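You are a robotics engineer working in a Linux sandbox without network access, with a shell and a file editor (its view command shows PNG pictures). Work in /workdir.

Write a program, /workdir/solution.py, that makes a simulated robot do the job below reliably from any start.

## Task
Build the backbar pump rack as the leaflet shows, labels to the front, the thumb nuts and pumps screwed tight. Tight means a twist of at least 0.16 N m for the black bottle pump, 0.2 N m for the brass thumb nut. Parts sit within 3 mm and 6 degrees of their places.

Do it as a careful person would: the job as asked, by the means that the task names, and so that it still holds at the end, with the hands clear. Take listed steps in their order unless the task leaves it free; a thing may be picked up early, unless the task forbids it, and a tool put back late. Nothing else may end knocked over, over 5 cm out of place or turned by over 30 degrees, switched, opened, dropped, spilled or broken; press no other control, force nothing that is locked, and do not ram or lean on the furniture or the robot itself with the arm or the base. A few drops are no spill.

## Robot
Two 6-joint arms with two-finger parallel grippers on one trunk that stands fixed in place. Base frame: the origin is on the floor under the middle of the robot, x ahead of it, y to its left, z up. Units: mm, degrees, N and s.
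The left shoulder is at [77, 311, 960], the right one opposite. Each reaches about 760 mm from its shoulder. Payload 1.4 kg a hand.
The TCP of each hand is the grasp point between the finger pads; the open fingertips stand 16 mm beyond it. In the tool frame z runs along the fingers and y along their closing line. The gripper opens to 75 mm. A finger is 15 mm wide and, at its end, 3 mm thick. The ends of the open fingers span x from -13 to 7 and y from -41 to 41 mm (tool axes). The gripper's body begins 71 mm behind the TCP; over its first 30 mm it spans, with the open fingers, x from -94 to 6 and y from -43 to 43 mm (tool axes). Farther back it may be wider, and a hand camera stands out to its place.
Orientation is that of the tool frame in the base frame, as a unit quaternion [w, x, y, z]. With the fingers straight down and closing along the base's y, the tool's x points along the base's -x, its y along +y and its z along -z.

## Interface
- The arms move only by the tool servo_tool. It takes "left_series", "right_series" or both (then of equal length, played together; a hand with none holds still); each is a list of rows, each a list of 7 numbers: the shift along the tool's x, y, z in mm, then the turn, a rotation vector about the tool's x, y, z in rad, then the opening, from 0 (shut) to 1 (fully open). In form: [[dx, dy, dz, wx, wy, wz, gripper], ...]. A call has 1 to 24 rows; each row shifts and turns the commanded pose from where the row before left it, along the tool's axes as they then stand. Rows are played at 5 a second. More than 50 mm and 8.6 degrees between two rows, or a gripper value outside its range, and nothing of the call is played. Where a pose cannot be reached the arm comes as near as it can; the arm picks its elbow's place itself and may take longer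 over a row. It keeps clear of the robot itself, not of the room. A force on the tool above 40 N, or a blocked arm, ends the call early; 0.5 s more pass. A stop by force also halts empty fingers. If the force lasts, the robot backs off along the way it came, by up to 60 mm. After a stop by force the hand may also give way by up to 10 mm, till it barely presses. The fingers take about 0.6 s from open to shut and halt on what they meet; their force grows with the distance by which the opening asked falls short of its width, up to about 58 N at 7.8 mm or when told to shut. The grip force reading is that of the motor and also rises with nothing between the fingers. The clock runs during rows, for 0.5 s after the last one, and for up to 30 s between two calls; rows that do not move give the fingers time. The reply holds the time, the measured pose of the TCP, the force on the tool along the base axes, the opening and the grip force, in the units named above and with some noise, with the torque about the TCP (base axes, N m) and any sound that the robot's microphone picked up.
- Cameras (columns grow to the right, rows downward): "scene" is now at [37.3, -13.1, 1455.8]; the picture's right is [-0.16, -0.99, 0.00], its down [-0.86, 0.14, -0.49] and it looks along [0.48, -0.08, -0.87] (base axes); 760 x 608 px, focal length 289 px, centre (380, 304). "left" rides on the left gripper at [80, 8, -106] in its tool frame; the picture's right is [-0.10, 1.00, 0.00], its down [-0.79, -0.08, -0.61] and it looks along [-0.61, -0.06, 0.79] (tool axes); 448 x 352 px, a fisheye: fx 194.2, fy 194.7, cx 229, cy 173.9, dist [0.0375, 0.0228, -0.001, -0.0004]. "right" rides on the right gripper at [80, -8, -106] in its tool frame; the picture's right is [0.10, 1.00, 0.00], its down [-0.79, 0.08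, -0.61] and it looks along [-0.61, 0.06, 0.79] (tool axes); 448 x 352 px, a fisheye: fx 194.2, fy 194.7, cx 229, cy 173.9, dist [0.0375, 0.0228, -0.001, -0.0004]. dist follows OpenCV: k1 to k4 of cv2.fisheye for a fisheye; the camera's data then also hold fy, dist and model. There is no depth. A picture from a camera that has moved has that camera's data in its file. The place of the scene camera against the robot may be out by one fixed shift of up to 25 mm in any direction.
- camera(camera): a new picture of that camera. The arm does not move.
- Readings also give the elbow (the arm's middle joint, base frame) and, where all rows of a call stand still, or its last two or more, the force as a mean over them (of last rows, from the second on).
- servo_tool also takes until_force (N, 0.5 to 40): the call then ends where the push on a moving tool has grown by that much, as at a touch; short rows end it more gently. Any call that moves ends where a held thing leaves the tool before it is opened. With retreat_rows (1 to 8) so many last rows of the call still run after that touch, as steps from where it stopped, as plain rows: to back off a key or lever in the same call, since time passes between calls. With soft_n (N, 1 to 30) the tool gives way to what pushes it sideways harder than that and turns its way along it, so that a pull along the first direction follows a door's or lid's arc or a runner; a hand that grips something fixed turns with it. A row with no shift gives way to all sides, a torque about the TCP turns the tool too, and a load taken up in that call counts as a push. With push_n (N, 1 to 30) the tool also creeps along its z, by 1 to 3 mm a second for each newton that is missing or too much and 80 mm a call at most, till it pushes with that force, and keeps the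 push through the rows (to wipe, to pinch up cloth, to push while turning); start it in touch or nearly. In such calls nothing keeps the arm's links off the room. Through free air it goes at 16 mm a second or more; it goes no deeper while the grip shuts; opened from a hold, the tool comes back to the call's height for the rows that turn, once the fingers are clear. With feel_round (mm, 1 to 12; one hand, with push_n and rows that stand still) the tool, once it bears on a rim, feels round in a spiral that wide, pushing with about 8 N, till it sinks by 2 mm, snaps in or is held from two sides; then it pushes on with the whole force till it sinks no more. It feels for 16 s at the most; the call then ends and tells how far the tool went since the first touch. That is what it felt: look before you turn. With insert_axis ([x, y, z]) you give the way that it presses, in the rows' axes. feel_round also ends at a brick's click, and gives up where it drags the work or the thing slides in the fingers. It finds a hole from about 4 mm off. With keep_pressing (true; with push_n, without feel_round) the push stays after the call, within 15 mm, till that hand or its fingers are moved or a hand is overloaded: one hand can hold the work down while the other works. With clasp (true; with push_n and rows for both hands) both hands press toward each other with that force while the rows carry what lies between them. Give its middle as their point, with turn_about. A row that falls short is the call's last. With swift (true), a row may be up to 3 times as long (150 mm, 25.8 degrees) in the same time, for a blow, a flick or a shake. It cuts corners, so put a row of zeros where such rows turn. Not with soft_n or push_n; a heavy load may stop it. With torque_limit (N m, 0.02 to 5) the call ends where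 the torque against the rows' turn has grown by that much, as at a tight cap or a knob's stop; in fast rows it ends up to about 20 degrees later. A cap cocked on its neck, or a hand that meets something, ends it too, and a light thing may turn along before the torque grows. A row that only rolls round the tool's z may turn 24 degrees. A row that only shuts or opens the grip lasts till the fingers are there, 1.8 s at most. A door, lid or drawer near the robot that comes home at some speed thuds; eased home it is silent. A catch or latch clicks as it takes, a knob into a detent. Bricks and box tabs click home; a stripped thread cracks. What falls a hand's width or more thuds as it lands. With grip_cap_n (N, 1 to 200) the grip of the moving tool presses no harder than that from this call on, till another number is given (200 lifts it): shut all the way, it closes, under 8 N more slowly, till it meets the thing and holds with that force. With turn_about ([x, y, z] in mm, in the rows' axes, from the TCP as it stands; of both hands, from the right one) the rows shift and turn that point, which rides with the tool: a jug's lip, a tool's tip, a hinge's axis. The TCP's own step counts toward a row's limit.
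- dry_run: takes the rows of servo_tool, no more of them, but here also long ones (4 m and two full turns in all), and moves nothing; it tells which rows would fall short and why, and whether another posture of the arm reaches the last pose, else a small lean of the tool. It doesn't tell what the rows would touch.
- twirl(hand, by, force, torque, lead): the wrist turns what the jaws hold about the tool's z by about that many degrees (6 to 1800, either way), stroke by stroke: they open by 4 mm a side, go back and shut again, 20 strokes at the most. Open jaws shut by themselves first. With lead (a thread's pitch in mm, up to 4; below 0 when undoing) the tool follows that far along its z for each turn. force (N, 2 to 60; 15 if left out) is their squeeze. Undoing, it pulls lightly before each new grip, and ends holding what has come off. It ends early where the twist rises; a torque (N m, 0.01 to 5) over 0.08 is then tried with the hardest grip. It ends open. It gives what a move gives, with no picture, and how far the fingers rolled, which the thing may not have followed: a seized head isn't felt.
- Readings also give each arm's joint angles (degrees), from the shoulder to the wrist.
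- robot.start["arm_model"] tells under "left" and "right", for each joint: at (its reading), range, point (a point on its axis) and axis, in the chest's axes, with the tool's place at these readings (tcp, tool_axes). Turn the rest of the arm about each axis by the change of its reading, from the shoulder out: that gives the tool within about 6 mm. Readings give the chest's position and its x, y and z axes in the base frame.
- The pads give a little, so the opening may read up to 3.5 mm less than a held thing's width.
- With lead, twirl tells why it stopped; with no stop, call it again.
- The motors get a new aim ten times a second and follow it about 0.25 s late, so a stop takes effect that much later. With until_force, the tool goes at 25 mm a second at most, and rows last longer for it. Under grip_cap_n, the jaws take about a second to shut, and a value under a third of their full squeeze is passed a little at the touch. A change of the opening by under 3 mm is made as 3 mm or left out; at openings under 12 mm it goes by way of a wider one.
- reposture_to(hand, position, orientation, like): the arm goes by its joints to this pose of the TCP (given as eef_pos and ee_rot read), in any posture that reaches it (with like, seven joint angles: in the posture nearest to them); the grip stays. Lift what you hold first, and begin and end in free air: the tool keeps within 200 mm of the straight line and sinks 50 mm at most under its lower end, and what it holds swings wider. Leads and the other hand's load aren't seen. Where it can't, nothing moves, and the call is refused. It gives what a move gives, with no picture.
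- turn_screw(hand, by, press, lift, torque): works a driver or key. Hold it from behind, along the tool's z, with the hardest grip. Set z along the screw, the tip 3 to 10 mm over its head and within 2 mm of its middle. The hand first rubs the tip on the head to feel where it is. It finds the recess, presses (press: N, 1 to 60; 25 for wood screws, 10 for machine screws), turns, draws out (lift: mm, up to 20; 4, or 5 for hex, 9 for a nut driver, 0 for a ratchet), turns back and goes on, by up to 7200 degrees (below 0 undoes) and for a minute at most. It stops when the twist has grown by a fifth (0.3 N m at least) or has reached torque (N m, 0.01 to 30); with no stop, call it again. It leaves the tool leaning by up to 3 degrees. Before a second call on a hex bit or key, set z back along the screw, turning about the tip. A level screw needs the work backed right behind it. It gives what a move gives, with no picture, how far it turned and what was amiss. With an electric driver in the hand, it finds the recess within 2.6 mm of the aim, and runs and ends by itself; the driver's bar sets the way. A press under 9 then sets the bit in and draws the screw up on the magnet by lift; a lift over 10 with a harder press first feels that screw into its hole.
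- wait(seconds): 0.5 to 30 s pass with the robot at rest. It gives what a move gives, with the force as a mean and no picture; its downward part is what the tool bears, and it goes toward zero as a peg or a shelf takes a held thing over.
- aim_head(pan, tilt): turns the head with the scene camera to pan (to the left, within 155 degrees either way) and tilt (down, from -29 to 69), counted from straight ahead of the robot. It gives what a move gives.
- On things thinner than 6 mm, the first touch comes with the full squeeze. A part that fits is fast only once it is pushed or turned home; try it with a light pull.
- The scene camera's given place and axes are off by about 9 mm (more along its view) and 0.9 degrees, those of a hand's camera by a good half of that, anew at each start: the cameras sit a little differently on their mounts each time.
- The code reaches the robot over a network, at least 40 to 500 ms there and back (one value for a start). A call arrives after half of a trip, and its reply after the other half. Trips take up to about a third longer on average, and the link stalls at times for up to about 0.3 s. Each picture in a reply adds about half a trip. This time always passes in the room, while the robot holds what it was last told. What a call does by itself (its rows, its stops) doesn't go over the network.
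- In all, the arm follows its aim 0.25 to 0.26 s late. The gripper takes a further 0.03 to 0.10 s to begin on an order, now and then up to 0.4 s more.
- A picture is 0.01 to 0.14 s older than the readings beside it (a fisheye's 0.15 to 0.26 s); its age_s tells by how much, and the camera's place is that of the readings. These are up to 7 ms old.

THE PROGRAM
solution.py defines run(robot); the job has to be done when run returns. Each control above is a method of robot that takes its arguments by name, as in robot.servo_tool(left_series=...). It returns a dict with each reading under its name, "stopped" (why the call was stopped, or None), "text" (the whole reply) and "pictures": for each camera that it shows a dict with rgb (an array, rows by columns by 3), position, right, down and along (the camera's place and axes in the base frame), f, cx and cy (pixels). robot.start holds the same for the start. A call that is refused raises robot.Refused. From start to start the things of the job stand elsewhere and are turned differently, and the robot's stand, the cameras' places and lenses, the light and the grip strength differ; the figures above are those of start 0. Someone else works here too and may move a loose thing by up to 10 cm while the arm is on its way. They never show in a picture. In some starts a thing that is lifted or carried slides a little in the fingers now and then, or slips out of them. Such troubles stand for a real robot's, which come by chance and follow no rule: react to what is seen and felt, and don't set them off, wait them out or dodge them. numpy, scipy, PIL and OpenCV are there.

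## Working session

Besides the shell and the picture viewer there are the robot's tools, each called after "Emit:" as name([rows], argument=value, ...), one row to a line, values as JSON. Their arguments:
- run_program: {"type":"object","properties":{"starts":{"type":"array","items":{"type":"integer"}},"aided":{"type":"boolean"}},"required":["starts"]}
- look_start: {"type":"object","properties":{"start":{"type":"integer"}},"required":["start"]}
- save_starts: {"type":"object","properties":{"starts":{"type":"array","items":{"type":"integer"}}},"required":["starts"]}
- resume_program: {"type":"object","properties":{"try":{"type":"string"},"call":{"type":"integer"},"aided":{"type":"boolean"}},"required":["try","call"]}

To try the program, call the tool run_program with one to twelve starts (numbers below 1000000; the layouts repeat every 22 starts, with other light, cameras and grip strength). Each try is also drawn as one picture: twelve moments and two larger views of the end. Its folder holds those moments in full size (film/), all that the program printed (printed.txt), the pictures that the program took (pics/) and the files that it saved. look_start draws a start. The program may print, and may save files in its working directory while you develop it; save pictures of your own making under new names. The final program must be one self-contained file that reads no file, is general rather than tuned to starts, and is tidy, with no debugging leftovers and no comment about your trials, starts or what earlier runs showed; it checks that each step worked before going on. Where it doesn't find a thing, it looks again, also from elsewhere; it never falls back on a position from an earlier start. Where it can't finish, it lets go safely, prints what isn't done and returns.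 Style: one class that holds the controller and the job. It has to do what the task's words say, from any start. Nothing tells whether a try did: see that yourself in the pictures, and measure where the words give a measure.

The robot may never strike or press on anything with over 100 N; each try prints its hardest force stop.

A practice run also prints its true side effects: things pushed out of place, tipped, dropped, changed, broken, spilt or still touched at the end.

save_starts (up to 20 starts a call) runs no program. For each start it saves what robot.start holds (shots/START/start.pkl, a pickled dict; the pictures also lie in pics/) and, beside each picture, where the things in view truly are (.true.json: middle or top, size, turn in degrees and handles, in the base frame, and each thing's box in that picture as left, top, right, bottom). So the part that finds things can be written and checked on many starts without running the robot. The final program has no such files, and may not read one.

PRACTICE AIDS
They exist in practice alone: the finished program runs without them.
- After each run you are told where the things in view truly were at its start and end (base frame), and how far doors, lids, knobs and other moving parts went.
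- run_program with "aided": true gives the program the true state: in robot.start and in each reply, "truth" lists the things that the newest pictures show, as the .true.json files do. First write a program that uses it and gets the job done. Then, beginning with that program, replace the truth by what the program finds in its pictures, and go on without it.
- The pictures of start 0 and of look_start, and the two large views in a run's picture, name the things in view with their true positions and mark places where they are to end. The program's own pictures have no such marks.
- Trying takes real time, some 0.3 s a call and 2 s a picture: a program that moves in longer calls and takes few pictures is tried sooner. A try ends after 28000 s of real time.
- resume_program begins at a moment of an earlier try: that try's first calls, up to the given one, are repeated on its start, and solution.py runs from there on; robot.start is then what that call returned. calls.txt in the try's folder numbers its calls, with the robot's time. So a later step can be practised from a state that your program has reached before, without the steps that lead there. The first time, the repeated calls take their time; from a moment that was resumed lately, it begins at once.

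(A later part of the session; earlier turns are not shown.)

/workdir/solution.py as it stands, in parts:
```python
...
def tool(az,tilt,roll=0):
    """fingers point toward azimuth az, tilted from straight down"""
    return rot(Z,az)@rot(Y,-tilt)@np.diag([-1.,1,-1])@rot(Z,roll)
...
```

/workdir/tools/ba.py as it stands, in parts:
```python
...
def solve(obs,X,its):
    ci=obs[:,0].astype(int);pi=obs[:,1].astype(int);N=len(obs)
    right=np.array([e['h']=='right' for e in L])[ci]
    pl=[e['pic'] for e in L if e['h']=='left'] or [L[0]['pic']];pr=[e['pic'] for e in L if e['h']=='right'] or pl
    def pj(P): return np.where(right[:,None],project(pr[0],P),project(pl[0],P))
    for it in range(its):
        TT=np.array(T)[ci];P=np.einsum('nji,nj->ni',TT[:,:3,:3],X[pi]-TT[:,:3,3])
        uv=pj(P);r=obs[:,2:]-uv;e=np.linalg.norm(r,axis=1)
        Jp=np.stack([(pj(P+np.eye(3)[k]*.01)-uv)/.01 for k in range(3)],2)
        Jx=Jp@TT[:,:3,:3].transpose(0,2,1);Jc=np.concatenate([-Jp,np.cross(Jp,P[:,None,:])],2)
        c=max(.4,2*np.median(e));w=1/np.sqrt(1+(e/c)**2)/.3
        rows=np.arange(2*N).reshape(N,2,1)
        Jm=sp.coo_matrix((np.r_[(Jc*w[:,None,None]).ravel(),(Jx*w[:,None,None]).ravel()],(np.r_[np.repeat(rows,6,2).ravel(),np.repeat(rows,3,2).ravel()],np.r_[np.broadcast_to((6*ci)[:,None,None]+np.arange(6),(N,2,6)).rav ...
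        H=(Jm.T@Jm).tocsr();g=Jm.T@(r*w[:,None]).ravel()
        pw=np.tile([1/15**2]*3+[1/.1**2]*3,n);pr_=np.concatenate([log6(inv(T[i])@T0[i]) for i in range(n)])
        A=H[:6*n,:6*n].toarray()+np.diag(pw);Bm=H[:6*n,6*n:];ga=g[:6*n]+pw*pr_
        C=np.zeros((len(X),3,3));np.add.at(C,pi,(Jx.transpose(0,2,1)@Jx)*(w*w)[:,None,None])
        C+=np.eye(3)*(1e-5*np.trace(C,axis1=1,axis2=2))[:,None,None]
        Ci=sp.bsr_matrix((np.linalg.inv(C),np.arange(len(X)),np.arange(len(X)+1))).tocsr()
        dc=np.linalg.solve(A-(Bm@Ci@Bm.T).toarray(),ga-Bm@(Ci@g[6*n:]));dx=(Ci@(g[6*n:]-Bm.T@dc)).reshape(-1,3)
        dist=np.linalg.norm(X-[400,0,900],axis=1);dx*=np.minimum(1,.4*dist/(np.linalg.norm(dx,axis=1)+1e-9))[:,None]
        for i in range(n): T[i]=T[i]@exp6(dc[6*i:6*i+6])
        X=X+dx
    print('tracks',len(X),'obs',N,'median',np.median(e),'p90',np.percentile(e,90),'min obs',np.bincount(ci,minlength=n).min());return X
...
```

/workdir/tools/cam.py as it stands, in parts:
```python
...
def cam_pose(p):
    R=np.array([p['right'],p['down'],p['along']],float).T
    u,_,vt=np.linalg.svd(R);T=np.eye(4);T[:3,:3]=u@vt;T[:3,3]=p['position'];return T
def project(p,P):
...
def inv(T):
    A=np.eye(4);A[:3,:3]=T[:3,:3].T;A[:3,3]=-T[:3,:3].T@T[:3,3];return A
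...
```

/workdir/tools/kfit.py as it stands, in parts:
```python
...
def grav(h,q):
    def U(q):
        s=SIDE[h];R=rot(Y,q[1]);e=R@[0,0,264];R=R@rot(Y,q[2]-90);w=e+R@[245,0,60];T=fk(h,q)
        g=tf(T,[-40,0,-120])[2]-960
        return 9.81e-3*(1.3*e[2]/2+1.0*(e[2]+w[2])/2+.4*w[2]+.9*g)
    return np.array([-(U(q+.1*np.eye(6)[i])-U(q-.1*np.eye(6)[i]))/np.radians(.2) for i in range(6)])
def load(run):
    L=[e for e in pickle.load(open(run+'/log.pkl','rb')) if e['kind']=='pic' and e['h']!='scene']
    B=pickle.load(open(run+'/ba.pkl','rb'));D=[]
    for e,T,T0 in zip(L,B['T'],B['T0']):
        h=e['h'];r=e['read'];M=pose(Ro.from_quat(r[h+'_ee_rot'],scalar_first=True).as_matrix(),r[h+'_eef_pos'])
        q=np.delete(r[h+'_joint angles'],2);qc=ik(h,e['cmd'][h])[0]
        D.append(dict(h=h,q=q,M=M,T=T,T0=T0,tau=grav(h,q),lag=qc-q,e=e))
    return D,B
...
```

```bash
cd /workdir
mkdir -p src; cat > src/10_geometry.py <<'E'
"""Builds the backbar pump rack with two soft arms.

The arms are calibrated from their own cameras, every part is located by fitting
its shape to the pictures, and every step is looked at again before the next.
Lengths are in mm and angles in degrees.
"""
import itertools

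import cv2
import numpy as np
from scipy import ndimage, sparse
from scipy.spatial.transform import Rotation

# ------------------------------------------------------------------ poses

X, Y, Z = np.eye(3)


def unit(v):
    v = np.asarray(v, float)
    return v / (np.linalg.norm(v, axis=-1, keepdims=True) + 1e-12)


def wrap(angle, period=360):
    return (angle + period / 2) % period - period / 2


def shift(x=0.0, y=0.0, z=0.0):
    x, y, z = np.broadcast_arrays(x, y, z)
    pose = np.tile(np.eye(4), x.shape + (1, 1))
    pose[..., 0, 3], pose[..., 1, 3], pose[..., 2, 3] = x, y, z
    return pose


def turn(axis, angle):
    """Pose turned about the axis 0, 1 or 2; angle may be an array."""
    angle = np.radians(angle)
    pose = np.tile(np.eye(4), np.shape(angle) + (1, 1))
    i, j = (axis + 1) % 3, (axis + 2) % 3
    pose[..., i, i] = pose[..., j, j] = np.cos(angle)
    pose[..., j, i], pose[..., i, j] = np.sin(angle), -np.sin(angle)
    return pose


def flat_pose(x, y, z, yaw=0.0):
    return shift(x, y, z) @ turn(2, yaw)


def inverse(pose):
    return np.linalg.inv(pose)


def apply(pose, points):
    return np.asarray(points, float) @ np.swapaxes(pose[..., :3, :3], -1, -2) + (
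        pose[..., None, :3, 3] if np.ndim(points) > 1 else pose[..., :3, 3])


def from_twist(twist):
    pose = shift(*twist[:3])
    pose[:3, :3] = Rotation.from_rotvec(twist[3:], degrees=True).as_matrix()
    return pose


def to_twist(pose):
    return np.r_[pose[:3, 3], Rotation.from_matrix(pose[:3, :3]).as_rotvec(degrees=True)]


def yaw_of(pose):
    return np.degrees(np.arctan2(pose[1, 0], pose[0, 0]))


def lean_of(pose):
    return np.degrees(np.arccos(np.clip(pose[2, 2], -1, 1)))


def between(start, end, step, swing):
    """Poses along the straight way from start to end, without start."""
    twist = to_twist(inverse(start) @ end)
    count = int(np.ceil(max(np.linalg.norm(twist[:3]) / step, np.linalg.norm(twist[3:]) / swing, 1e-6)))
    return np.array([start @ from_twist(twist * (i + 1) / count) for i in range(count)])


def pointing(azimuth, tilt):
    """Tool with a level closing line, its fingers tilted from straight down toward azimuth."""
    return turn(2, azimuth) @ turn(1, 180 - np.asarray(tilt, float))


# ------------------------------------------------------------------ arms

SIDE = {"left": 1, "right": -1}
JOINT_MIN = np.array([-148.0, -88, 2, -88, 2, -118])
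JOINT_MAX = np.array([173.0, 118, 175, 88, 178, 118])
UPPER_ARM, FOREARM, WRIST, FLANGE = 264.0, (245.0, 60.0), 74.0, (166.3, -44.0)
FRICTION = np.array([0.3, 1.05, 0.75, 0.6, 0.55, 0.45])  # how far a joint trails its command
BACKLASH = np.array([0.12, 0.06, 0.03, 0.03, 0.08, 0.05])
FLEX = np.array([0.0, 0.045, 0.1, 0.4, 0.5, 0.3])  # degrees per N m
OFFSET_SPREAD = np.r_[1.2, 0.6, 0.8, 1.8, 1.8, 3.5, 3.5, 3.5, 3.5, 0.4, 0.4, 0.4]  # joints, camera mount


def shoulder(hand):
    return np.array([60.0, 300.0 * SIDE[hand], 960.0])


def links(hand, joints):
    """Frames of the six joints and of the tool."""
    side, q = SIDE[hand], np.moveaxis(np.asarray(joints, float), -1, 0)
    steps = (shift(*shoulder(hand)) @ turn(2, -side * q[0]),
             shift(20) @ turn(1, q[1]),
             shift(z=UPPER_ARM) @ turn(1, q[2] - 90),
             shift(FOREARM[0], 0, FOREARM[1]) @ turn(1, q[3]),
             shift(WRIST) @ turn(2, side * (q[4] - 90)),
             turn(0, -side * q[5]),
             shift(FLANGE[0], 0, FLANGE[1]) @ turn(1, 90))
    return list(itertools.accumulate(steps, np.matmul))


def forward(hand, joints):
    return links(hand, joints)[-1]


def solve_arm(hand, pose):
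    """Joint angles for tool poses, and what is to spare of reach and joint ranges."""
    side, fore = SIDE[hand], np.hypot(*FOREARM)
    wrist = pose[..., :3, 3] - FLANGE[0] * pose[..., :3, 2] + FLANGE[1] * pose[..., :3, 0] - shoulder(hand)
    azimuth = np.degrees(np.arctan2(wrist[..., 1], wrist[..., 0]))
    local = turn(2, -azimuth) @ pose
    pitch = wrap(np.degrees(np.arctan2(-local[..., 2, 2], local[..., 0, 2])) - 90) + 90
    yaw = np.degrees(np.arcsin(np.clip(local[..., 1, 2], -1, 1)))
    out = np.hypot(wrist[..., 0], wrist[..., 1]) - 20 - WRIST * np.cos(np.radians(pitch))
    up = wrist[..., 2] + WRIST * np.sin(np.radians(pitch))
    span = np.hypot(out, up)

    def corner(a, b, c):
        return np.degrees(np.arccos(np.clip((a * a + b * b - c * c) / (2 * a * b), -1, 1)))

    lift = np.degrees(np.arctan2(out, up)) - corner(UPPER_ARM, span, fore)
    elbow = 180 - corner(UPPER_ARM, fore, span) + np.degrees(np.arctan2(FOREARM[1], FOREARM[0]))
    rest = turn(2, -yaw) @ turn(1, -pitch) @ local
    roll = -side * np.degrees(np.arctan2(rest[..., 2, 1], rest[..., 1, 1]))
    joints = np.stack([-side * azimuth, lift, elbow, pitch - lift - elbow + 90, 90 + side * yaw, roll], -1)
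    in_range = np.minimum(joints - JOINT_MIN, JOINT_MAX - joints).min(-1)
    return joints, np.minimum(UPPER_ARM + fore - span, 2 * in_range)


def jacobian(hand, joints, point):
    """Shift of a point that rides with the tool, and the tool's turn, per degree of each joint."""
    side, frames = SIDE[hand], links(hand, joints)
    axes = np.array([f[:3, :3] @ a for f, a in zip(frames, (-side * Z, Y, Y, Y, side * Z, -side * X))])
    arms = point - np.array([f[:3, 3] for f in frames[:6]])
    return np.r_[np.radians(np.cross(axes, arms).T), axes.T]


def sag(hand, joints):
    """How far the links bend under their own weight, joint by joint."""
    frames = links(hand, joints)
    masses = ((1.15, frames[2][:3, 3], 2), (0.9, frames[3][:3, 3], 3), (0.9, apply(frames[6], [-40, 0, -120]), 6))
    torque = sum(-9.81e-3 * kg * np.degrees(jacobian(hand, joints, at)[2]) * (np.arange(6) < carried_by)
                 for kg, at, carried_by in masses)
    return FLEX * torque


E
cat > src/20_camera.py <<'E'
# ------------------------------------------------------------------ cameras

class View:
    """A picture with its lens and the pose of its camera."""

    def __init__(self, picture, hand=None):
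        self.rgb, self.hand = np.ascontiguousarray(picture["rgb"], np.uint8), hand
        self.focal = np.array([picture["f"], picture.get("fy", picture["f"])])
        self.centre = np.array([picture["cx"], picture["cy"]])
        self.fisheye = picture.get("dist")
        left, _, right = np.linalg.svd(np.array([picture["right"], picture["down"], picture["along"]], float).T)
        self.pose = shift(*picture["position"])
        self.pose[:3, :3] = left @ right
        self.joints = self.tool = self.opening = None
        self.layers = {}

    def _stretch(self, angle):
        return 1 + sum(k * angle ** (2 * i + 2) for i, k in enumerate(self.fisheye))

    def lens(self, points):
        """Pixels of points given in the camera's frame."""
        if self.fisheye is None:
            scale = 1 / np.maximum(points[..., 2], 1e-3)
        else:
            radius = np.hypot(points[..., 0], points[..., 1]) + 1e-9
            angle = np.arctan2(radius, points[..., 2])
            scale = angle * self._stretch(np.minimum(angle, 1.6)) / radius
        return points[..., :2] * scale[..., None] * self.focal + self.centre

    def project(self, points):
        return self.lens((np.asarray(points, float) - self.pose[:3, 3]) @ self.pose[:3, :3])

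    def bearings(self, pixels):
        """Unit rays through pixels, in the camera's frame."""
        plane = (np.asarray(pixels, float) - self.centre) / self.focal
        radius = np.linalg.norm(plane, axis=-1, keepdims=True) + 1e-9
        angle = np.arctan(radius)
        if self.fisheye is not None:
            for _ in range(10):
                angle = radius / self._stretch(angle)
        return np.concatenate([plane * np.sin(angle) / radius, np.cos(angle)], -1)

    def on_level(self, pixels, height):
        rays = self.bearings(pixels) @ self.pose[:3, :3].T
        return self.pose[:3, 3] + rays * (height - self.pose[2, 3]) / np.minimum(rays[..., 2:], -1e-3)

    def inside(self, pixels, border=3):
        height, width = self.rgb.shape[:2]
        ok = np.all((pixels >= border) & (pixels <= [width - 1 - border, height - 1 - border]), -1)
        if self.fisheye is not None:
            ok &= np.linalg.norm(pixels - self.centre, axis=-1) < LENS_CIRCLE - border
        return ok


LENS_CIRCLE = 226


def find_features(view, mask):
    sift = cv2.SIFT_create(1200, contrastThreshold=0.015, enable_precise_upscale=True)
    points, codes = sift.detectAndCompute(cv2.cvtColor(view.rgb, cv2.COLOR_RGB2GRAY), mask.astype(np.uint8))
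    if codes is None:
        return np.zeros((0, 2)), np.zeros((0, 128), np.float32)
    pixels = np.array([p.pt for p in points])
    first = np.unique(pixels.round(2), axis=0, return_index=True)[1]
    return pixels[first], np.sqrt(codes[first] / codes[first].sum(1, keepdims=True))


def match_features(first, second):
    """Index pairs of features that are each other's clear best."""
    if min(len(first), len(second)) < 2:
        return np.zeros((0, 2), int)
    gap = np.sqrt(np.maximum(2 - 2 * first @ second.T, 0))
    best, two = gap.argmin(1), np.partition(gap, 1, axis=1)
    clear = (two[:, 0] < 0.78 * two[:, 1]) & (gap.argmin(0)[best] == np.arange(len(best)))
    return np.c_[np.flatnonzero(clear), best[clear]]


def landmarks(views, pixels, matches, tolerance):
    """Chains matches into points in space; gives the points and rows of view, point, pixel."""
    first = np.r_[0, np.cumsum([len(p) for p in pixels])]
    owner = np.repeat(np.arange(len(views)), np.diff(first))
    rays = np.concatenate([v.bearings(p) @ v.pose[:3, :3].T for v, p in zip(views, pixels)])
    eyes = np.array([v.pose[:3, 3] for v in views])[owner]
    a, b = np.concatenate([m + first[[i, j]] for (i, j), m in matches.items()]).T
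    meet = np.abs(np.sum(unit(np.cross(eyes[b] - eyes[a], rays[a])) * rays[b], 1)) < tolerance
    graph = sparse.coo_matrix((np.ones(meet.sum()), (a[meet], b[meet])), (len(rays),) * 2)
    count, chain = sparse.csgraph.connected_components(graph, directed=False)
    across = np.eye(3) - rays[:, :, None] * rays[:, None]
    normal, pull = np.tile(1e-9 * np.eye(3), (count, 1, 1)), np.zeros((count, 3, 1))
    np.add.at(normal, chain, across)
    np.add.at(pull, chain, across @ eyes[:, :, None])
    points = np.linalg.solve(normal, pull)[..., 0]
    depth = np.sum((points[chain] - eyes) * rays, 1)
    miss = np.linalg.norm(np.cross(points[chain] - eyes, rays), axis=1)
    size = np.bincount(chain)
    good = size >= 3
    good &= np.bincount(np.unique(np.c_[chain, owner], axis=0)[:, 0]) == size
    good[chain[(depth < 60) | (depth > 8000) | (miss > 1.2 * tolerance * depth)]] = False
    used = good[chain]
    return points[good], owner[used], (np.cumsum(good) - 1)[chain[used]], np.concatenate(pixels)[used]


def reduce_bundle(views, points, seen_in, seen_point, seen_at):
    """Normal equations for steps of the cameras, and a function that lets the points follow them."""
    poses = np.array([v.pose for v in views])[seen_in]
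    local = np.einsum("nji,nj->ni", poses[:, :3, :3], points[seen_point] - poses[:, :3, 3])
    nudged = local[:, None] + np.r_[np.zeros((1, 3)), 0.01 * np.eye(3)]
    pixels = np.zeros((len(local), 4, 2))
    for i, view in enumerate(views):
        pixels[seen_in == i] = view.lens(nudged[seen_in == i])
    miss = seen_at - pixels[:, 0]
    error = np.linalg.norm(miss, axis=1)
    weight = 1 / (0.35 * np.hypot(1, error / max(0.4, 2 * np.median(error))))
    slope = (pixels[:, 1:] - pixels[:, :1]).transpose(0, 2, 1) / 0.01 * weight[:, None, None]
    miss = (miss * weight[:, None]).ravel()

    def blocks(values, column, columns):
        size = (2 * len(values), values.shape[2] * columns)
        return sparse.bsr_matrix((values, column, np.arange(len(values) + 1)), size).tocsr()

    by_camera = blocks(np.concatenate([-slope, np.radians(np.cross(slope, local[:, None]))], 2), seen_in, len(views))
    slope = slope @ poses[:, :3, :3].transpose(0, 2, 1)
    by_point = blocks(slope, seen_point, len(points))
    own = np.zeros((len(points), 3, 3))
    np.add.at(own, seen_point, slope.transpose(0, 2, 1) @ slope)
    own += 1e-5 * np.trace(own, axis1=1, axis2=2)[:, None, None] * np.eye(3)
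    own = sparse.bsr_matrix((np.linalg.inv(own), np.arange(len(points)), np.arange(len(points) + 1))).tocsr()
    mixed, pull = by_camera.T @ by_point, by_point.T @ miss

    def follow(step):
        move = (own @ (pull - mixed.T @ step)).reshape(-1, 3)
        limit = 0.4 * np.linalg.norm(points - poses[:, :3, 3].mean(0), axis=1, keepdims=True)
        return points + move * np.minimum(1, limit / (np.linalg.norm(move, axis=1, keepdims=True) + 1e-9))

    normal = (by_camera.T @ by_camera - mixed @ own @ mixed.T).toarray()
    return normal, by_camera.T @ miss - mixed @ (own @ pull), follow, np.median(error)


E
cat > tools/t.py <<'E'
import pickle
exec(open('src/10_geometry.py').read());exec(open('src/20_camera.py').read())
np.set_printoptions(precision=2,suppress=True,linewidth=170)
import kfit
for s in [0,1,2,7,18]:
    d=pickle.load(open(f'shots/{s}/start.pkl','rb'))
    for h in SIDE:
        q=np.delete(d[h+'_joint angles'],2);T=forward(h,q)
        M=shift(*d[h+'_eef_pos']);M[:3,:3]=Rotation.from_quat(d[h+'_ee_rot'],scalar_first=True).as_matrix()
        m=d['arm_model'][h];M2=shift(*(np.array(m['tcp'])+d['chest position']));M2[:3,:3]=np.array(m['tool_axes']).T
        v=View(d['pictures'][h])
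        print(s,h,T[:3,3]-d[h+'_eef_pos'],np.abs(solve_arm(h,T)[0]-q).max().round(5),to_twist(inverse(M2)@v.pose),sag(h,q)-FLEX*kfit.grav(h,q),v.focal,v.centre,v.fisheye)
L=[e for e in pickle.load(open('runs/006_start13/log.pkl','rb')) if e['kind']=='pic' and e['h']=='left']
for e in L[:12]:
    r=e['read'];h='left';M=shift(*r[h+'_eef_pos']);M[:3,:3]=Rotation.from_quat(r[h+'_ee_rot'],scalar_first=True).as_matrix()
    print(r['left_joint angles'],to_twist(inverse(M)@View(e['pic']).pose),forward(h,np.delete(r[h+'_joint angles'],2))[:3,3]-M[:3,3])
E
python3 tools/t.py
```

```text
0 left [-0.08  0.15  0.03] 0.0 [  78.81    6.88 -105.58  -28.44  -31.46   91.73] [ 0.  0.  0. -0. -0.  0.] [194.2 194.7] [229.  173.9] [ 0.04  0.02 -0.   -0.  ]
0 right [ 0.1  -0.24  0.03] 0.0 [  80.2    -7.26 -105.71  -30.55  -27.79   81.06] [ 0.  0.  0. -0.  0. -0.] [194.2 194.7] [229.  173.9] [ 0.04  0.02 -0.   -0.  ]
1 left [0.47 0.12 0.18] 0.0 [  77.95    7.8  -105.19  -28.44  -31.41   91.76] [ 0.  0.  0. -0. -0.  0.] [194.2 194.7] [229.  173.9] [ 0.04  0.02 -0.   -0.  ]
1 right [-0.01 -0.05 -0.16] 0.0 [  80.12   -8.05 -105.59  -30.59  -27.77   81.08] [ 0.  0.  0. -0.  0.  0.] [194.2 194.7] [229.  173.9] [ 0.04  0.02 -0.   -0.  ]
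2 left [-0.2  -0.24 -0.25] 0.0 [  78.63    9.09 -105.11  -28.41  -31.51   91.81] [ 0.  0.  0. -0.  0. -0.] [194.2 194.7] [229.  173.9] [ 0.04  0.02 -0.   -0.  ]
2 right [0.25 0.39 0.08] 0.0 [  80.02   -8.57 -105.43  -30.52  -27.85   81.13] [ 0.  0.  0. -0.  0. -0.] [194.2 194.7] [229.  173.9] [ 0.04  0.02 -0.   -0.  ]
7 left [0.1  0.2  0.02] 0.0 [  78.26    8.6  -105.35  -28.54  -31.45   91.78] [ 0.  0.  0. -0. -0.  0.] [194.2 194.7] [229.  173.9] [ 0.04  0.02 -0.   -0.  ]
7 right [-0.3   0.07  0.09] 0.0 [  81.01   -7.83 -105.21  -30.64  -27.82   81.1 ] [ 0.  0.  0. -0. -0.  0.] [194.2 194.7] [229.  173.9] [ 0.04  0.02 -0.   -0.  ]
18 left [ 0.05  0.14 -0.11] 0.0 [  80.25    7.19 -105.64  -28.4   -31.26   91.81] [ 0.  0.  0. -0. -0.  0.] [194.2 194.7] [229.  173.9] [ 0.04  0.02 -0.   -0.  ]
18 right [-0.27 -0.16 -0.11] 0.0 [  78.54   -7.21 -106.    -30.53  -27.62   81.14] [ 0.  0.  0. -0.  0. -0.] [194.2 194.7] [229.  173.9] [ 0.04  0.02 -0.   -0.  ]
[6.8, 19.5, 0.0, 82.7, 71.5, 93.2, 54.7] [  78.41    7.16 -105.36  -28.48  -31.37   91.75] [ 0.07 -0.09 -0.05]
[11.0, 10.9, 0.0, 92.8, 65.7, 96.7, 32.3] [  78.37    7.65 -104.88  -28.45  -31.37   91.75] [-0.22 -0.06  0.08]
[7.1, 1.3, 0.0, 112.9, 39.3, 96.2, 11.7] [  78.92    8.16 -104.85  -28.46  -31.3    91.7 ] [0.11 0.36 0.26]
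[10.9, -16.9, 0.0, 129.7, 39.1, 92.0, 10.4] [  78.57    8.19 -104.75  -28.47  -31.3    91.7 ] [ 0.22 -0.07 -0.35]
[20.7, 7.9, 0.0, 104.5, 44.8, 92.8, 9.3] [  78.61    8.08 -104.86  -28.46  -31.34   91.72] [ 0.01 -0.18 -0.08]
[5.1, 15.6, 0.0, 90.4, 56.3, 86.9, -10.9] [  78.38    9.15 -104.94  -28.28  -31.44   91.82] [ 0.06  0.18 -0.24]
[5.4, 18.4, 0.0, 89.0, 62.6, 82.3, -16.1] [  78.66    8.67 -105.39  -28.5   -31.33   91.81] [ 0.05 -0.17  0.37]
[4.8, 2.7, 0.0, 113.4, 34.5, 79.5, -18.2] [  78.91    8.48 -105.04  -28.44  -31.16   91.7 ] [-0.11  0.22  0.08]
[2.6, 12.1, 0.0, 98.8, 44.5, 80.8, -29.9] [  79.28    8.96 -104.77  -28.41  -31.23   91.8 ] [ 0.12  0.61 -0.02]
[11.3, 21.9, 0.0, 82.9, 50.8, 87.7, -26.5] [  79.5     9.07 -104.89  -28.49  -31.39   91.71] [ 0.16 -0.12  0.37]
[10.0, 17.2, 0.0, 91.8, 53.4, 81.2, -28.6] [  79.29    9.27 -105.28  -28.43  -31.37   91.79] [-0.19  0.01 -0.18]
[5.9, 7.4, 0.0, 104.3, 47.7, 75.5, -45.7] [  79.45    9.18 -105.47  -28.39  -31.36   91.79] [-0.04 -0.15  0.29]
```

```bash
cd /workdir; cat > tools/t.py <<'E'
import pickle
exec(open('src/10_geometry.py').read())
np.set_printoptions(precision=2,suppress=True,linewidth=170)
for run,h in [('006_start13','left'),('006_start13','right'),('006_start1','left'),('006_start1','right'),('008_start13','right')]:
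    A=[];B=[]
    for e in pickle.load(open(f'runs/{run}/log.pkl','rb')):
        if e['kind']!='move' or e['h']!=h: continue
        q=np.delete(e[h+'_joint angles'],2);qc=solve_arm(h,e['cmd'])[0]
        J=jacobian(h,q,np.array(e[h+'_eef_pos']));tau=np.degrees(J[:3].T)@e[h+'_ft_force']/1000+J[3:].T@e[h+'_wrist_torque']
        A.append(qc-q);B.append(tau)
    A=np.array(A);B=np.array(B)
    print(run,h,'Kp',np.array([-1/np.polyfit(B[:,i],np.radians(A[:,i]),1)[0] for i in range(6)]),'corr',np.array([np.corrcoef(A[:,i],B[:,i])[0,1] for i in range(6)]),'mean lag',A.mean(0),'mean tau',B.mean(0),'sd',B.std(0))
E
python3 tools/t.py
```

```text
006_start13 left Kp [ 169.61  -41.28  123.38 -187.89  160.75   46.37] corr [-0.45  0.76 -0.74  0.5  -0.08 -0.35] mean lag [-0.06  0.14 -0.52  0.35 -0.01 -0.03] mean tau [ 0.03  0.15  0.2   0.13 -0.01  0.02] sd [0.29 0.49 1.25 0.96 0.12 0.1 ]
006_start13 right Kp [ 463.22  -47.27  170.56 -185.39  139.03   25.2 ] corr [-0.17  0.7  -0.53  0.43 -0.11 -0.5 ] mean lag [ 0.01  0.11 -0.2   0.12 -0.18 -0.05] mean tau [ 0.04  0.22  0.43  0.34 -0.01  0.02] sd [0.32 0.48 1.19 0.89 0.12 0.11]
006_start1 left Kp [ 104.79  -52.52  115.65  -99.26 -131.22   40.77] corr [-0.5   0.67 -0.78  0.66  0.09 -0.35] mean lag [ 0.09  0.13 -0.31  0.13  0.02  0.03] mean tau [-0.02  0.12  0.23  0.19  0.02  0.01] sd [0.27 0.56 1.28 0.94 0.11 0.11]
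006_start1 right Kp [  90.84  -41.56   94.52 -117.41  -91.12   66.18] corr [-0.54  0.73 -0.83  0.63  0.12 -0.21] mean lag [-0.04  0.14 -0.19  0.05  0.04 -0.02] mean tau [ 0.03  0.14  0.19  0.12 -0.02 -0.  ] sd [0.25 0.49 1.25 0.88 0.11 0.1 ]
008_start13 right Kp [ 258.21  203.66  160.15 -291.63  -92.28   12.47] corr [-0.32 -0.14 -0.66  0.3   0.12 -0.54] mean lag [-0.1   0.02 -0.3   0.05 -0.1  -0.08] mean tau [ 0.05  0.15  0.18  0.1  -0.01  0.01] sd [0.3  0.4  0.94 0.66 0.09 0.05]
```

```bash
cd /workdir; cat > src/50_control.py <<'E'
# ------------------------------------------------------------------ the robot

class Trouble(Exception):
    """A step that did not work; it may be tried again."""


class RackBuilder:
    def __init__(self, robot):
        self.robot, self.reply = robot, robot.start
        self.aim = {hand: self.read_pose(hand) for hand in SIDE}
        self.opening = dict.fromkeys(SIDE, OPEN)
        self.mount = {hand: inverse(self.aim[hand]) @ View(robot.start["pictures"][hand]).pose for hand in SIDE}
        self.errors = {hand: np.zeros(12) for hand in SIDE}
        self.burden = {hand: np.zeros(3) for hand in SIDE}

    # -------------------------------------------------------------- where the hands are

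    def read_pose(self, hand):
        pose = shift(*self.reply[f"{hand}_eef_pos"])
        pose[:3, :3] = Rotation.from_quat(self.reply[f"{hand}_ee_rot"], scalar_first=True).as_matrix()
        return pose

    def trailing(self, hand):
        return solve_arm(hand, self.aim[hand])[0] - solve_arm(hand, self.read_pose(hand))[0]

    def link_angles(self, hand):
        """Joint readings with bending and backlash added, but without the joints' offsets."""
        joints = solve_arm(hand, self.read_pose(hand))[0]
        return joints + sag(hand, joints) - BACKLASH * np.tanh(self.trailing(hand) / 0.15)

    def joints(self, hand):
        return self.link_angles(hand) + self.errors[hand][:6]

    def tool(self, hand):
        return forward(hand, self.joints(hand))

    def camera_pose(self, hand, link_angles, errors):
        mount = shift(*errors[6:9]) @ self.mount[hand] @ from_twist(np.r_[0, 0, 0, errors[9:]])
        return forward(hand, link_angles + errors[:6]) @ mount

    def look(self, hand):
        view = View(self.robot.camera(camera=hand)["pictures"][hand], hand)
        view.joints, view.tool, view.opening = self.link_angles(hand), self.tool(hand), self.reply[f"{hand}_opening"]
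        view.pose = self.camera_pose(hand, view.joints, self.errors[hand])
        return view

    # -------------------------------------------------------------- moving

    def play(self, hand, aims, openings=None, **options):
        """Sends commanded poses, one a row, with the opening in mm for each."""
        openings = np.broadcast_to(self.opening[hand] if openings is None else openings, len(aims))
        rows = []
        for aim, opening in zip(aims, openings):
            for pose in between(self.aim[hand], aim, 48, 8.3):
                twist = to_twist(inverse(self.aim[hand]) @ pose)
                rows.append(np.r_[twist[:3], np.radians(twist[3:]), np.clip(opening / OPEN, 0, 1)].tolist())
                self.aim[hand] = pose
        for i in range(0, len(rows), 24):
            self.reply = self.robot.servo_tool(**{f"{hand}_series": rows[i:i + 24]}, **options)
            self.opening[hand] = OPEN * rows[i:i + 24][-1][6]
            if self.reply["stopped"]:
                self.aim[hand] = self.read_pose(hand)
                raise Trouble(f"the {hand} arm stopped: {self.reply['stopped']}")

    def command(self, hand, joints, heading):
        """The command that brings the joints to true angles when they move the ways of heading."""
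        bearing = np.degrees(jacobian(hand, joints, forward(hand, joints)[:3, 3])[:3].T) @ self.burden[hand] / 1000
        return forward(hand, joints - self.errors[hand][:6] - sag(hand, joints) + DROOP
                       + heading * (FRICTION + BACKLASH) - np.degrees(bearing / STIFFNESS))

    def plan_rows(self, hand, path):
        """Commands for a path of true joint angles, each joint led by its friction."""
        heading = np.clip((self.trailing(hand) - DROOP) / FRICTION, -1, 1)
        aims, last = [], self.joints(hand)
        for joints in path:
            heading = np.clip(heading + (joints - last) / 0.12, -1, 1)
            aims.append(self.command(hand, joints, heading))
            last = joints
        return aims

    def follow(self, hand, poses, openings=None, rest=0, **options):
        aims = self.plan_rows(hand, solve_arm(hand, np.asarray(poses))[0])
        self.play(hand, aims + aims[-1:] * rest, openings, **options)

    def glide(self, hand, goal, step=25, swing=7, rest=0):
        self.follow(hand, between(self.tool(hand), goal, step, swing), rest=rest)

    def settle(self, hand, goal, point=(0, 0, 0), within=(0.6, 0.6, 0.8), angle=0.8, tries=8):
        """Nudges joints until a point of the tool (tool frame) is at its goal; tells whether it is."""
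        scale = 1 / np.r_[within, angle, angle, angle]
        loaded = np.where(np.abs(self.trailing(hand) - DROOP) > 0.5 * FRICTION, np.sign(self.trailing(hand) - DROOP), 0)
        for attempt in range(tries + 1):
            joints = self.joints(hand)
            now = forward(hand, joints)
            miss = scale * np.r_[apply(goal, point) - apply(now, point), to_twist(goal @ inverse(now))[3:]]
            if np.abs(miss).max() < 1 or attempt == tries:
                break
            slope = scale[:, None] * jacobian(hand, joints, apply(now, point))
            step = self.cheapest_step(slope, miss, loaded)
            lag, way = self.trailing(hand), np.sign(step)
            fresh = np.where(way == loaded, lag, DROOP + way * 0.8 * FRICTION)
            lag = np.where(way == 0, lag, fresh + step)
            loaded = np.where(way == 0, loaded, way)
            self.play(hand, [forward(hand, solve_arm(hand, self.read_pose(hand))[0] + lag)])
        return np.abs(miss).max() < 1

    @staticmethod
    def cheapest_step(slope, miss, loaded):
        """The joint step that best makes up for miss; a joint that has to turn back is the less sure."""
        best, lever = (np.inf, None), np.linalg.norm(slope, axis=0)
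        for used in itertools.product((False, True), repeat=6):
            part, step = slope[:, used], np.zeros(6)
            step[list(used)] = np.linalg.solve(part.T @ part + 0.3 * np.eye(sum(used)), part.T @ miss)
            doubt = np.where(np.sign(step) == loaded, 0.03, 0.13) * lever * used
            cost = np.sum((miss - slope @ step) ** 2) + np.sum(doubt ** 2)
            if any(used) and cost < best[0]:
                best = cost, step
        return best[1]

    def set_opening(self, hand, opening, **options):
        self.play(hand, [self.aim[hand]], opening, **options)

    # -------------------------------------------------------------- calibration

    def calibrate(self, views):
        """Finds the joints' offsets and the cameras' seats from features that the pictures share."""
        rows, columns = np.indices(views[0].rgb.shape[:2])
        features = []
        for view in views:
            bright = np.percentile([v.rgb.mean(2) for v in views if v.hand == view.hand], 60, axis=0) > 80
            clear = bright & view.inside(np.dstack([columns, rows]), 0) & (rows < 225 + 0.3 * np.abs(columns - 228))
            features.append(find_features(view, ndimage.binary_erosion(clear, iterations=4)))
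        matches = {(i, j): match_features(features[i][1], features[j][1])
                   for i, j in itertools.combinations(range(len(views)), 2)
                   if views[i].pose[:3, 2] @ views[j].pose[:3, 2] > 0.5}
        count = len(views)
        state = np.r_[self.errors["left"], self.errors["right"], np.zeros(6 * count)]
        spread = np.r_[OFFSET_SPREAD, OFFSET_SPREAD, np.tile([0.45, 0.45, 0.45, 0.08, 0.08, 0.08], count)]
        own = [slice(0, 12) if view.hand == "left" else slice(12, 24) for view in views]
        for tolerance in (0.12, 0.05, 0.015, 0.006):
            points, *sightings = landmarks(views, [f[0] for f in features], matches, tolerance)
            if len(points) < 100:
                raise Trouble("the hand cameras see too little to calibrate the arms")
            for _ in range(6):
                slope = np.c_[np.zeros((6 * count, 24)), np.eye(6 * count)]
                for i, view in enumerate(views):
                    base = inverse(self.camera_pose(view.hand, view.joints, state[own[i]]))
                    slope[6 * i:6 * i + 6, own[i]] = np.transpose(
                        [to_twist(base @ self.camera_pose(view.hand, view.joints, state[own[i]] + 0.01 * e)) / 0.01
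                         for e in np.eye(12)])
                normal, pull, follow, error = reduce_bundle(views, points, *sightings)
                step = np.linalg.solve(slope.T @ normal @ slope + np.diag(spread ** -2),
                                       slope.T @ pull - state / spread ** 2)
                state, points = state + step, follow(slope @ step)
                for i, view in enumerate(views):
                    view.pose = (self.camera_pose(view.hand, view.joints, state[own[i]])
                                 @ from_twist(state[24 + 6 * i:30 + 6 * i]))
        self.errors = {"left": state[:12], "right": state[12:24]}
        for view in views:
            view.tool = forward(view.hand, view.joints + self.errors[view.hand][:6])
        return points, error

E
cat >> src/10_geometry.py <<'E'
E
python3 - <<'E'
s=open('/workdir/src/10_geometry.py').read()
s=s.replace('BACKLASH = np','DROOP = np.array([0.0, 0.0, -0.2, 0.0, 0.0, 0.0])\nSTIFFNESS = np.array([80.0, 80, 80, 40, 10, 10])  # N m per rad\nOPEN = 75.0\nBACKLASH = np')
open('/workdir/src/10_geometry.py','w').write(s)
E
cat > tools/devmix.py <<'E'


import pickle, time, traceback
np.set_printoptions(precision=2, suppress=True, linewidth=170)
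class Spy:
    """dev only: records every call"""
    def __init__(s, robot):
        s.r=robot; s.start=robot.start; s.Refused=robot.Refused; s.n=0; s.calls=[]; s.truth=robot.start.get('truth'); s.t=0
    def __getattr__(s, name):
        def f(**kw):
            r=getattr(s.r,name)(**kw); s.n+=1
            if r.get('truth'): s.truth=r['truth']
            s.t=r.get('time_s',s.t)
            s.calls.append((s.n,name,kw,{k:v for k,v in r.items() if k not in('pictures','text')}))
            if r.get('stopped') or 'sound' in r.get('text',''): print('   [call',s.n,'stopped:',r.get('stopped'),[l for l in r['text'].split('\n') if 'sound' in l],']')
            return r
        return f
class Dev(RackBuilder):
    def __init__(s, robot):
        s.views=[]; super().__init__(Spy(robot))
    def look(s, *a, **k):
        v=super().look(*a, **k); s.note(v); return v
    def note(s,v):
        v.call=s.robot.n; v.truth=s.robot.truth; s.views.append(v)
    def true(s,name):
        return [t for t in s.robot.truth if name in t['name']]
    def save(s):
        pickle.dump(dict(views=[{k:(cv2.imencode('.png',x)[1] if k=='rgb' else x) for k,x in v.__dict__.items() if k!='layers'} for v in s.views],calls=s.robot.calls,errors=s.errors,mount=s.mount),open('log.pkl','wb'))
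def run(robot):
    d=Dev(robot)
    try: job(d)
    finally: d.save()
E
cat > build.sh <<'E'
#!/bin/bash
# build.sh            -> final solution.py ;  build.sh exp.py -> dev version with job(d)
cd /workdir
if [ $# -eq 0 ]; then cat src/*.py > solution.py; else cat src/*.py tools/devmix.py "$@" > solution.py; fi
cat src/*.py > tools/lib.py
python3 -m py_compile solution.py
E
chmod +x build.sh
cat > tools/load.py <<'E'
import pickle,glob,sys
from lib import *
np.set_printoptions(precision=2,suppress=True,linewidth=170)
def load(run):
    if not run.startswith('/'): run=sorted(glob.glob(f'/workdir/runs/{run}*'))[-1]
    L=pickle.load(open(run+'/log.pkl','rb'));V=[]
    for d in L['views']:
        v=View.__new__(View);v.__dict__.update(d);v.rgb=cv2.imdecode(d['rgb'],1);v.layers={};V.append(v)
    L['views']=V;return L
E
cat > tools/ex4.py <<'E'
def park(d,h): d.glide(h,shift(250,480*SIDE[h],1000)@pointing(40*SIDE[h],10),40)
def calib(d,centre):
    V=[]
    for h in SIDE:
        park(d,h)
    for h in SIDE:
        s=SIDE[h]
        for x,y,z,az,tilt,roll in [(330,330,1000,-20,10,0),(430,330,1010,-50,35,20),(520,260,1020,-55,50,-15),(480,150,1040,-10,55,25),(380,120,1000,15,30,-20),(330,30,990,-5,15,25),(450,0,1010,20,45,0),(520,80,990,-25,35,-25),(400,220,1080,-30,45,0)]:
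            T=shift(x+centre[0]-524,s*y+centre[1],z)@pointing(az*s,tilt)@turn(2,roll)
            d.glide(h,T,40,8,rest=1);V.append(d.look(h))
        park(d,h)
    t=time.process_time();P,e=d.calibrate(V);print('calib',len(P),e,time.process_time()-t,d.errors)
def job(d):
    rack=np.array(min(t['centre'] for t in d.true('bottle pump')))+[95,-283,-15]
    calib(d,rack)
    rng=np.random.default_rng(0);h='right'
    d.glide(h,shift(500,-280,1000)@pointing(10,45),40)
    for i in range(14):
        T=shift(*(np.array([570,-280,900])+rng.uniform(-1,1,3)*[50,50,30]))@pointing(rng.uniform(-25,25),rng.uniform(42,52))
        d.glide(h,T);out=[]
        n=d.robot.n;e0=d.tool(h)[:3,3]-T[:3,3]
        ok=d.settle(h,T);print(ok,d.robot.n-n,'first',e0,'end',d.tool(h)[:3,3]-T[:3,3],to_twist(d.tool(h)@inverse(T))[3:],d.trailing(h))
    # photograph the left gripper
    d.glide('right',shift(400,-250,1050)@pointing(10,45),40)
    for k,(L,Rr) in enumerate([(shift(430,110,1010)@pointing(-30,10),shift(430,-70,1130)@pointing(60,65)),
        (shift(430,110,1010)@pointing(50,10),None),(shift(430,110,1010)@pointing(-100,10),None),(shift(470,110,1060)@pointing(-10,50),None),(shift(470,90,1080)@pointing(-70,60),None)]):
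        d.glide('left',L,40,rest=1)
        if Rr is not None: d.glide('right',Rr,40,rest=1)
        for o in ([75,0] if k in(0,2) else [30]):
            d.set_opening('left',o);v=d.look('right');v.other=d.tool('left');v.other_opening=d.reply['left_opening']
            if k in (0,1): d.look('left')
E
./build.sh tools/ex4.py
```

```text
(no output)
```

Emit:
run_program(starts=[13], aided=true)

```text
start 13: the program ran to its end; ended at 157 s after 143 calls; force stops 0; side effects: none; picture: runs/009_start13/film.png
truly, at the start (base frame, mm): purple backbar bottle middle [581.0, 200.0, 801.0], turned -176.0 degrees; purple name tag middle [378.0, 48.0, 763.0], turned -81.0 degrees; orange backbar bottle middle [753.0, 249.0, 801.0], turned -90.0 degrees; orange name tag middle [389.0, -23.0, 763.0], turned -81.0 degrees; green backbar bottle middle [356.0, 267.0, 801.0], turned 14.0 degrees; green name tag middle [366.0, 119.0, 763.0], turned -81.0 degrees; white keeper plate middle [511.0, -185.0, 756.0], turned 2.0 degrees; black drip pan middle [549.0, -311.0, 748.0], turned -170.0 degrees; steel drip grate middle [559.0, -389.0, 752.0], turned -180.0 degrees; black bottle pump middle [429.0, 298.0, 816.0], turned -90.0 degrees; black bottle pump middle [504.0, 298.0, 816.0], turned -90.0 degrees; black bottle pump middle [579.0, 298.0, 816.0], turned -90.0 degrees; brass thumb nut middle [345.0, -233.0, 746.0], turned 2.0 degrees; brass thumb nut middle [399.0, -274.0, 746.0], turned -88.0 degrees; wooden tag holder middle [378.0, 48.0, 748.0], turned -81.0 degrees; steel pump rack middle [524.0, 15.0, 801.0], turned -90.0 degrees
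truly, at the end (base frame, mm): purple backbar bottle middle [581.0, 200.0, 801.0], turned -176.0 degrees; purple name tag middle [378.0, 48.0, 763.0], turned -81.0 degrees; orange backbar bottle middle [753.0, 249.0, 801.0], turned -90.0 degrees; orange name tag middle [389.0, -23.0, 763.0], turned -81.0 degrees; green backbar bottle middle [356.0, 267.0, 801.0], turned 14.0 degrees; green name tag middle [366.0, 119.0, 763.0], turned -81.0 degrees; white keeper plate middle [511.0, -185.0, 756.0], turned 2.0 degrees; black drip pan middle [549.0, -311.0, 748.0], turned -170.0 degrees; steel drip grate middle [559.0, -389.0, 752.0], turned -180.0 degrees; black bottle pump middle [429.0, 298.0, 816.0], turned -90.0 degrees; black bottle pump middle [504.0, 298.0, 816.0], turned -90.0 degrees; black bottle pump middle [579.0, 298.0, 816.0], turned -90.0 degrees; brass thumb nut middle [345.0, -233.0, 746.0], turned 2.0 degrees; brass thumb nut middle [399.0, -274.0, 746.0], turned -88.0 degrees; wooden tag holder middle [378.0, 48.0, 748.0], turned -81.0 degrees; steel pump rack middle [524.0, 15.0, 801.0], turned -90.0 degrees
calib 712 0.1823454248226445 3.8865046779999997 {'left': array([ 0.88,  0.1 , -1.06, -1.84,  0.47,  3.23,  8.17, -0.01, -1.88,  0.29,  0.3 ,  0.2 ]), 'right': array([-0.83, -0.03, -0.37, -0.21,  1.17,  3.66,  3.27, -2.01, -0.54, -0.8 , -0.06,  0.08])}
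True 5 first [-0.47 -0.43 -0.92] end [-0.57  0.39 -0.68] [-0.31  0.46 -0.51] [ 0.19  0.77 -0.6   0.38  0.42  0.19]
True 2 first [1.61 0.39 1.71] end [-0.3   0.24 -0.67] [0.06 0.45 0.06] [-0.37  0.86 -0.73  0.43 -0.45  0.21]
True 4 first [ 0.67 -1.69  3.48] end [ 0.21 -0.57  0.18] [ 0.44  0.67 -0.04] [-0.13  0.99 -0.55  0.48  0.35  0.16]
True 5 first [0.46 5.26 0.88] end [-0.58 -0.14 -0.09] [ 0.1  -0.36  0.23] [-0.39 -0.81  0.64 -0.97 -0.32 -0.41]
False 8 first [-3.51  1.87 -3.18] end [-0.3  -0.86  0.97] [ 0.43 -0.72 -0.04] [-0.19 -0.72 -0.17  0.45 -0.26  0.35]
True 2 first [ 0.75  1.11 -0.61] end [ 0.32  0.5  -0.71] [-0.51  0.64 -0.23] [ 0.09  0.57 -0.38  0.26  0.48  0.44]
True 3 first [-0.06 -1.19 -1.87] end [ 0.38 -0.15  0.35] [0.49 0.49 0.23] [-0.23  0.76 -0.95  0.84 -0.3  -0.69]
True 1 first [0.17 1.65 0.64] end [ 0.04 -0.14  0.74] [ 0.1  -0.25 -0.18] [-0.45 -0.84  0.35  0.98 -0.58 -0.86]
True 0 first [-0.48 -0.23  0.22] end [-0.48 -0.23  0.22] [-0.09  0.26 -0.16] [ 0.27  1.01 -0.69  0.11  0.36  0.37]
False 8 first [-0.62  1.29  3.43] end [-1.    0.32 -0.12] [-0.73  1.65 -1.02] [-0.01  0.72 -0.86  0.6   0.23  0.53]
False 8 first [-0.31  1.23 -1.09] end [0.18 0.18 2.62] [0.43 0.08 0.32] [-0.28 -0.77 -0.44 -0.41 -0.31  0.34]
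False 8 first [-0.67  1.83  0.14] end [-1.17  0.4   0.87] [-0.93 -0.51 -0.25] [-0.04  0.88 -0.19  0.31  0.35  0.57]
True 2 first [ 0.34 -2.38 -2.17] end [ 0.4  -0.51  0.45] [0.33 0.63 0.41] [-0.09  0.72 -0.77  0.61 -0.64  0.47]
False 8 first [ 1.18  1.32 -0.09] end [0.1  0.62 0.53] [-0.94  0.74 -0.45] [ 0.02  0.57 -0.3   0.25  0.41 -0.24]
```

```bash
cd /workdir; cat > tools/show.py <<'E'
from load import *
def pin(v,at,up=(0,0,1),size=600,span=200,aspect=1.):
    """virtual pinhole view aimed at a world point; returns image and projector"""
    z=unit(np.array(at,float)-v.pose[:3,3]);x=unit(np.cross(z,up));y=np.cross(z,x);R=np.c_[x,y,z]
    f=size/span*np.linalg.norm(np.array(at)-v.pose[:3,3]);W=int(size*aspect)
    r,c=np.indices((size,W));d=np.dstack([(c-W/2)/f,(r-size/2)/f,np.ones((size,W))])@R.T
    uv=v.project(d+v.pose[:3,3]).astype(np.float32)
    im=cv2.remap(v.rgb,uv[...,0],uv[...,1],cv2.INTER_CUBIC)
    def pj(P):
        L=(np.asarray(P,float)-v.pose[:3,3])@R;return L[...,:2]/np.maximum(L[...,2:],1)*f+[W/2,size/2]
    return im,pj
def lines(im,pj,Ls,col=(255,0,0),t=1):
    for L in Ls: cv2.polylines(im,[(pj(L)*16).round().astype(np.int32)],False,col,t,cv2.LINE_AA,4)
def dots(im,pj,P,col=(255,0,0),r=1):
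    for p in pj(P): cv2.circle(im,tuple((p*16).round().astype(int).tolist()),int(16*r),col,-1,cv2.LINE_AA,4)
def boxl(lo,hi,T=np.eye(4)):
    C=np.array(list(itertools.product(*zip(lo,hi))),float)
    return [apply(T,C[[i,j]]) for i in range(8) for j in range(i) if bin(i^j).count('1')==1]
def circ(c,r,T=np.eye(4)):
    a=np.linspace(0,2*np.pi,40);return [apply(T,np.array(c)+r*np.c_[np.cos(a),np.sin(a),0*a])]
def sheet(ims,cols,fn='/workdir/v/a.png',labels=None):
    h=max(i.shape[0] for i in ims);w=max(i.shape[1] for i in ims);W=np.zeros((-(-len(ims)//cols)*h,cols*w,3),np.uint8)
    for k,i in enumerate(ims):
        W[k//cols*h:k//cols*h+i.shape[0],k%cols*w:k%cols*w+i.shape[1]]=i
        cv2.putText(W,str(labels[k] if labels is not None else k),(k%cols*w+4,k//cols*h+14),0,.5,(255,255,0))
    cv2.imwrite(fn,W[...,::-1])
def gamma(im,g=.55): return (255*(im/255.)**g).astype(np.uint8)
E
cat > tools/t.py <<'E'
from show import *
V=[v for v in load('009')['views'] if hasattr(v,'other')]
ims=[]
for v in V[:1]+V[2:]:
    T=v.other;im,pj=pin(v,apply(T,[-10,0,-75]),-T[:3,2],560,300,1.1);im=gamma(im);o=v.other_opening/2
    lines(im,pj,boxl([-94,-43,-101],[6,43,-71],T),(0,255,0));lines(im,pj,boxl([-13,o,-8],[7,o+3.5,16],T)+boxl([-13,-o-3.5,-8],[7,-o,16],T))
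    lines(im,pj,boxl([68,-5,-120],[94,21,-94],T),(0,255,255))
    ims.append(im)
sheet(ims,3)
E
python3 tools/t.py
```

```text
(no output)
```

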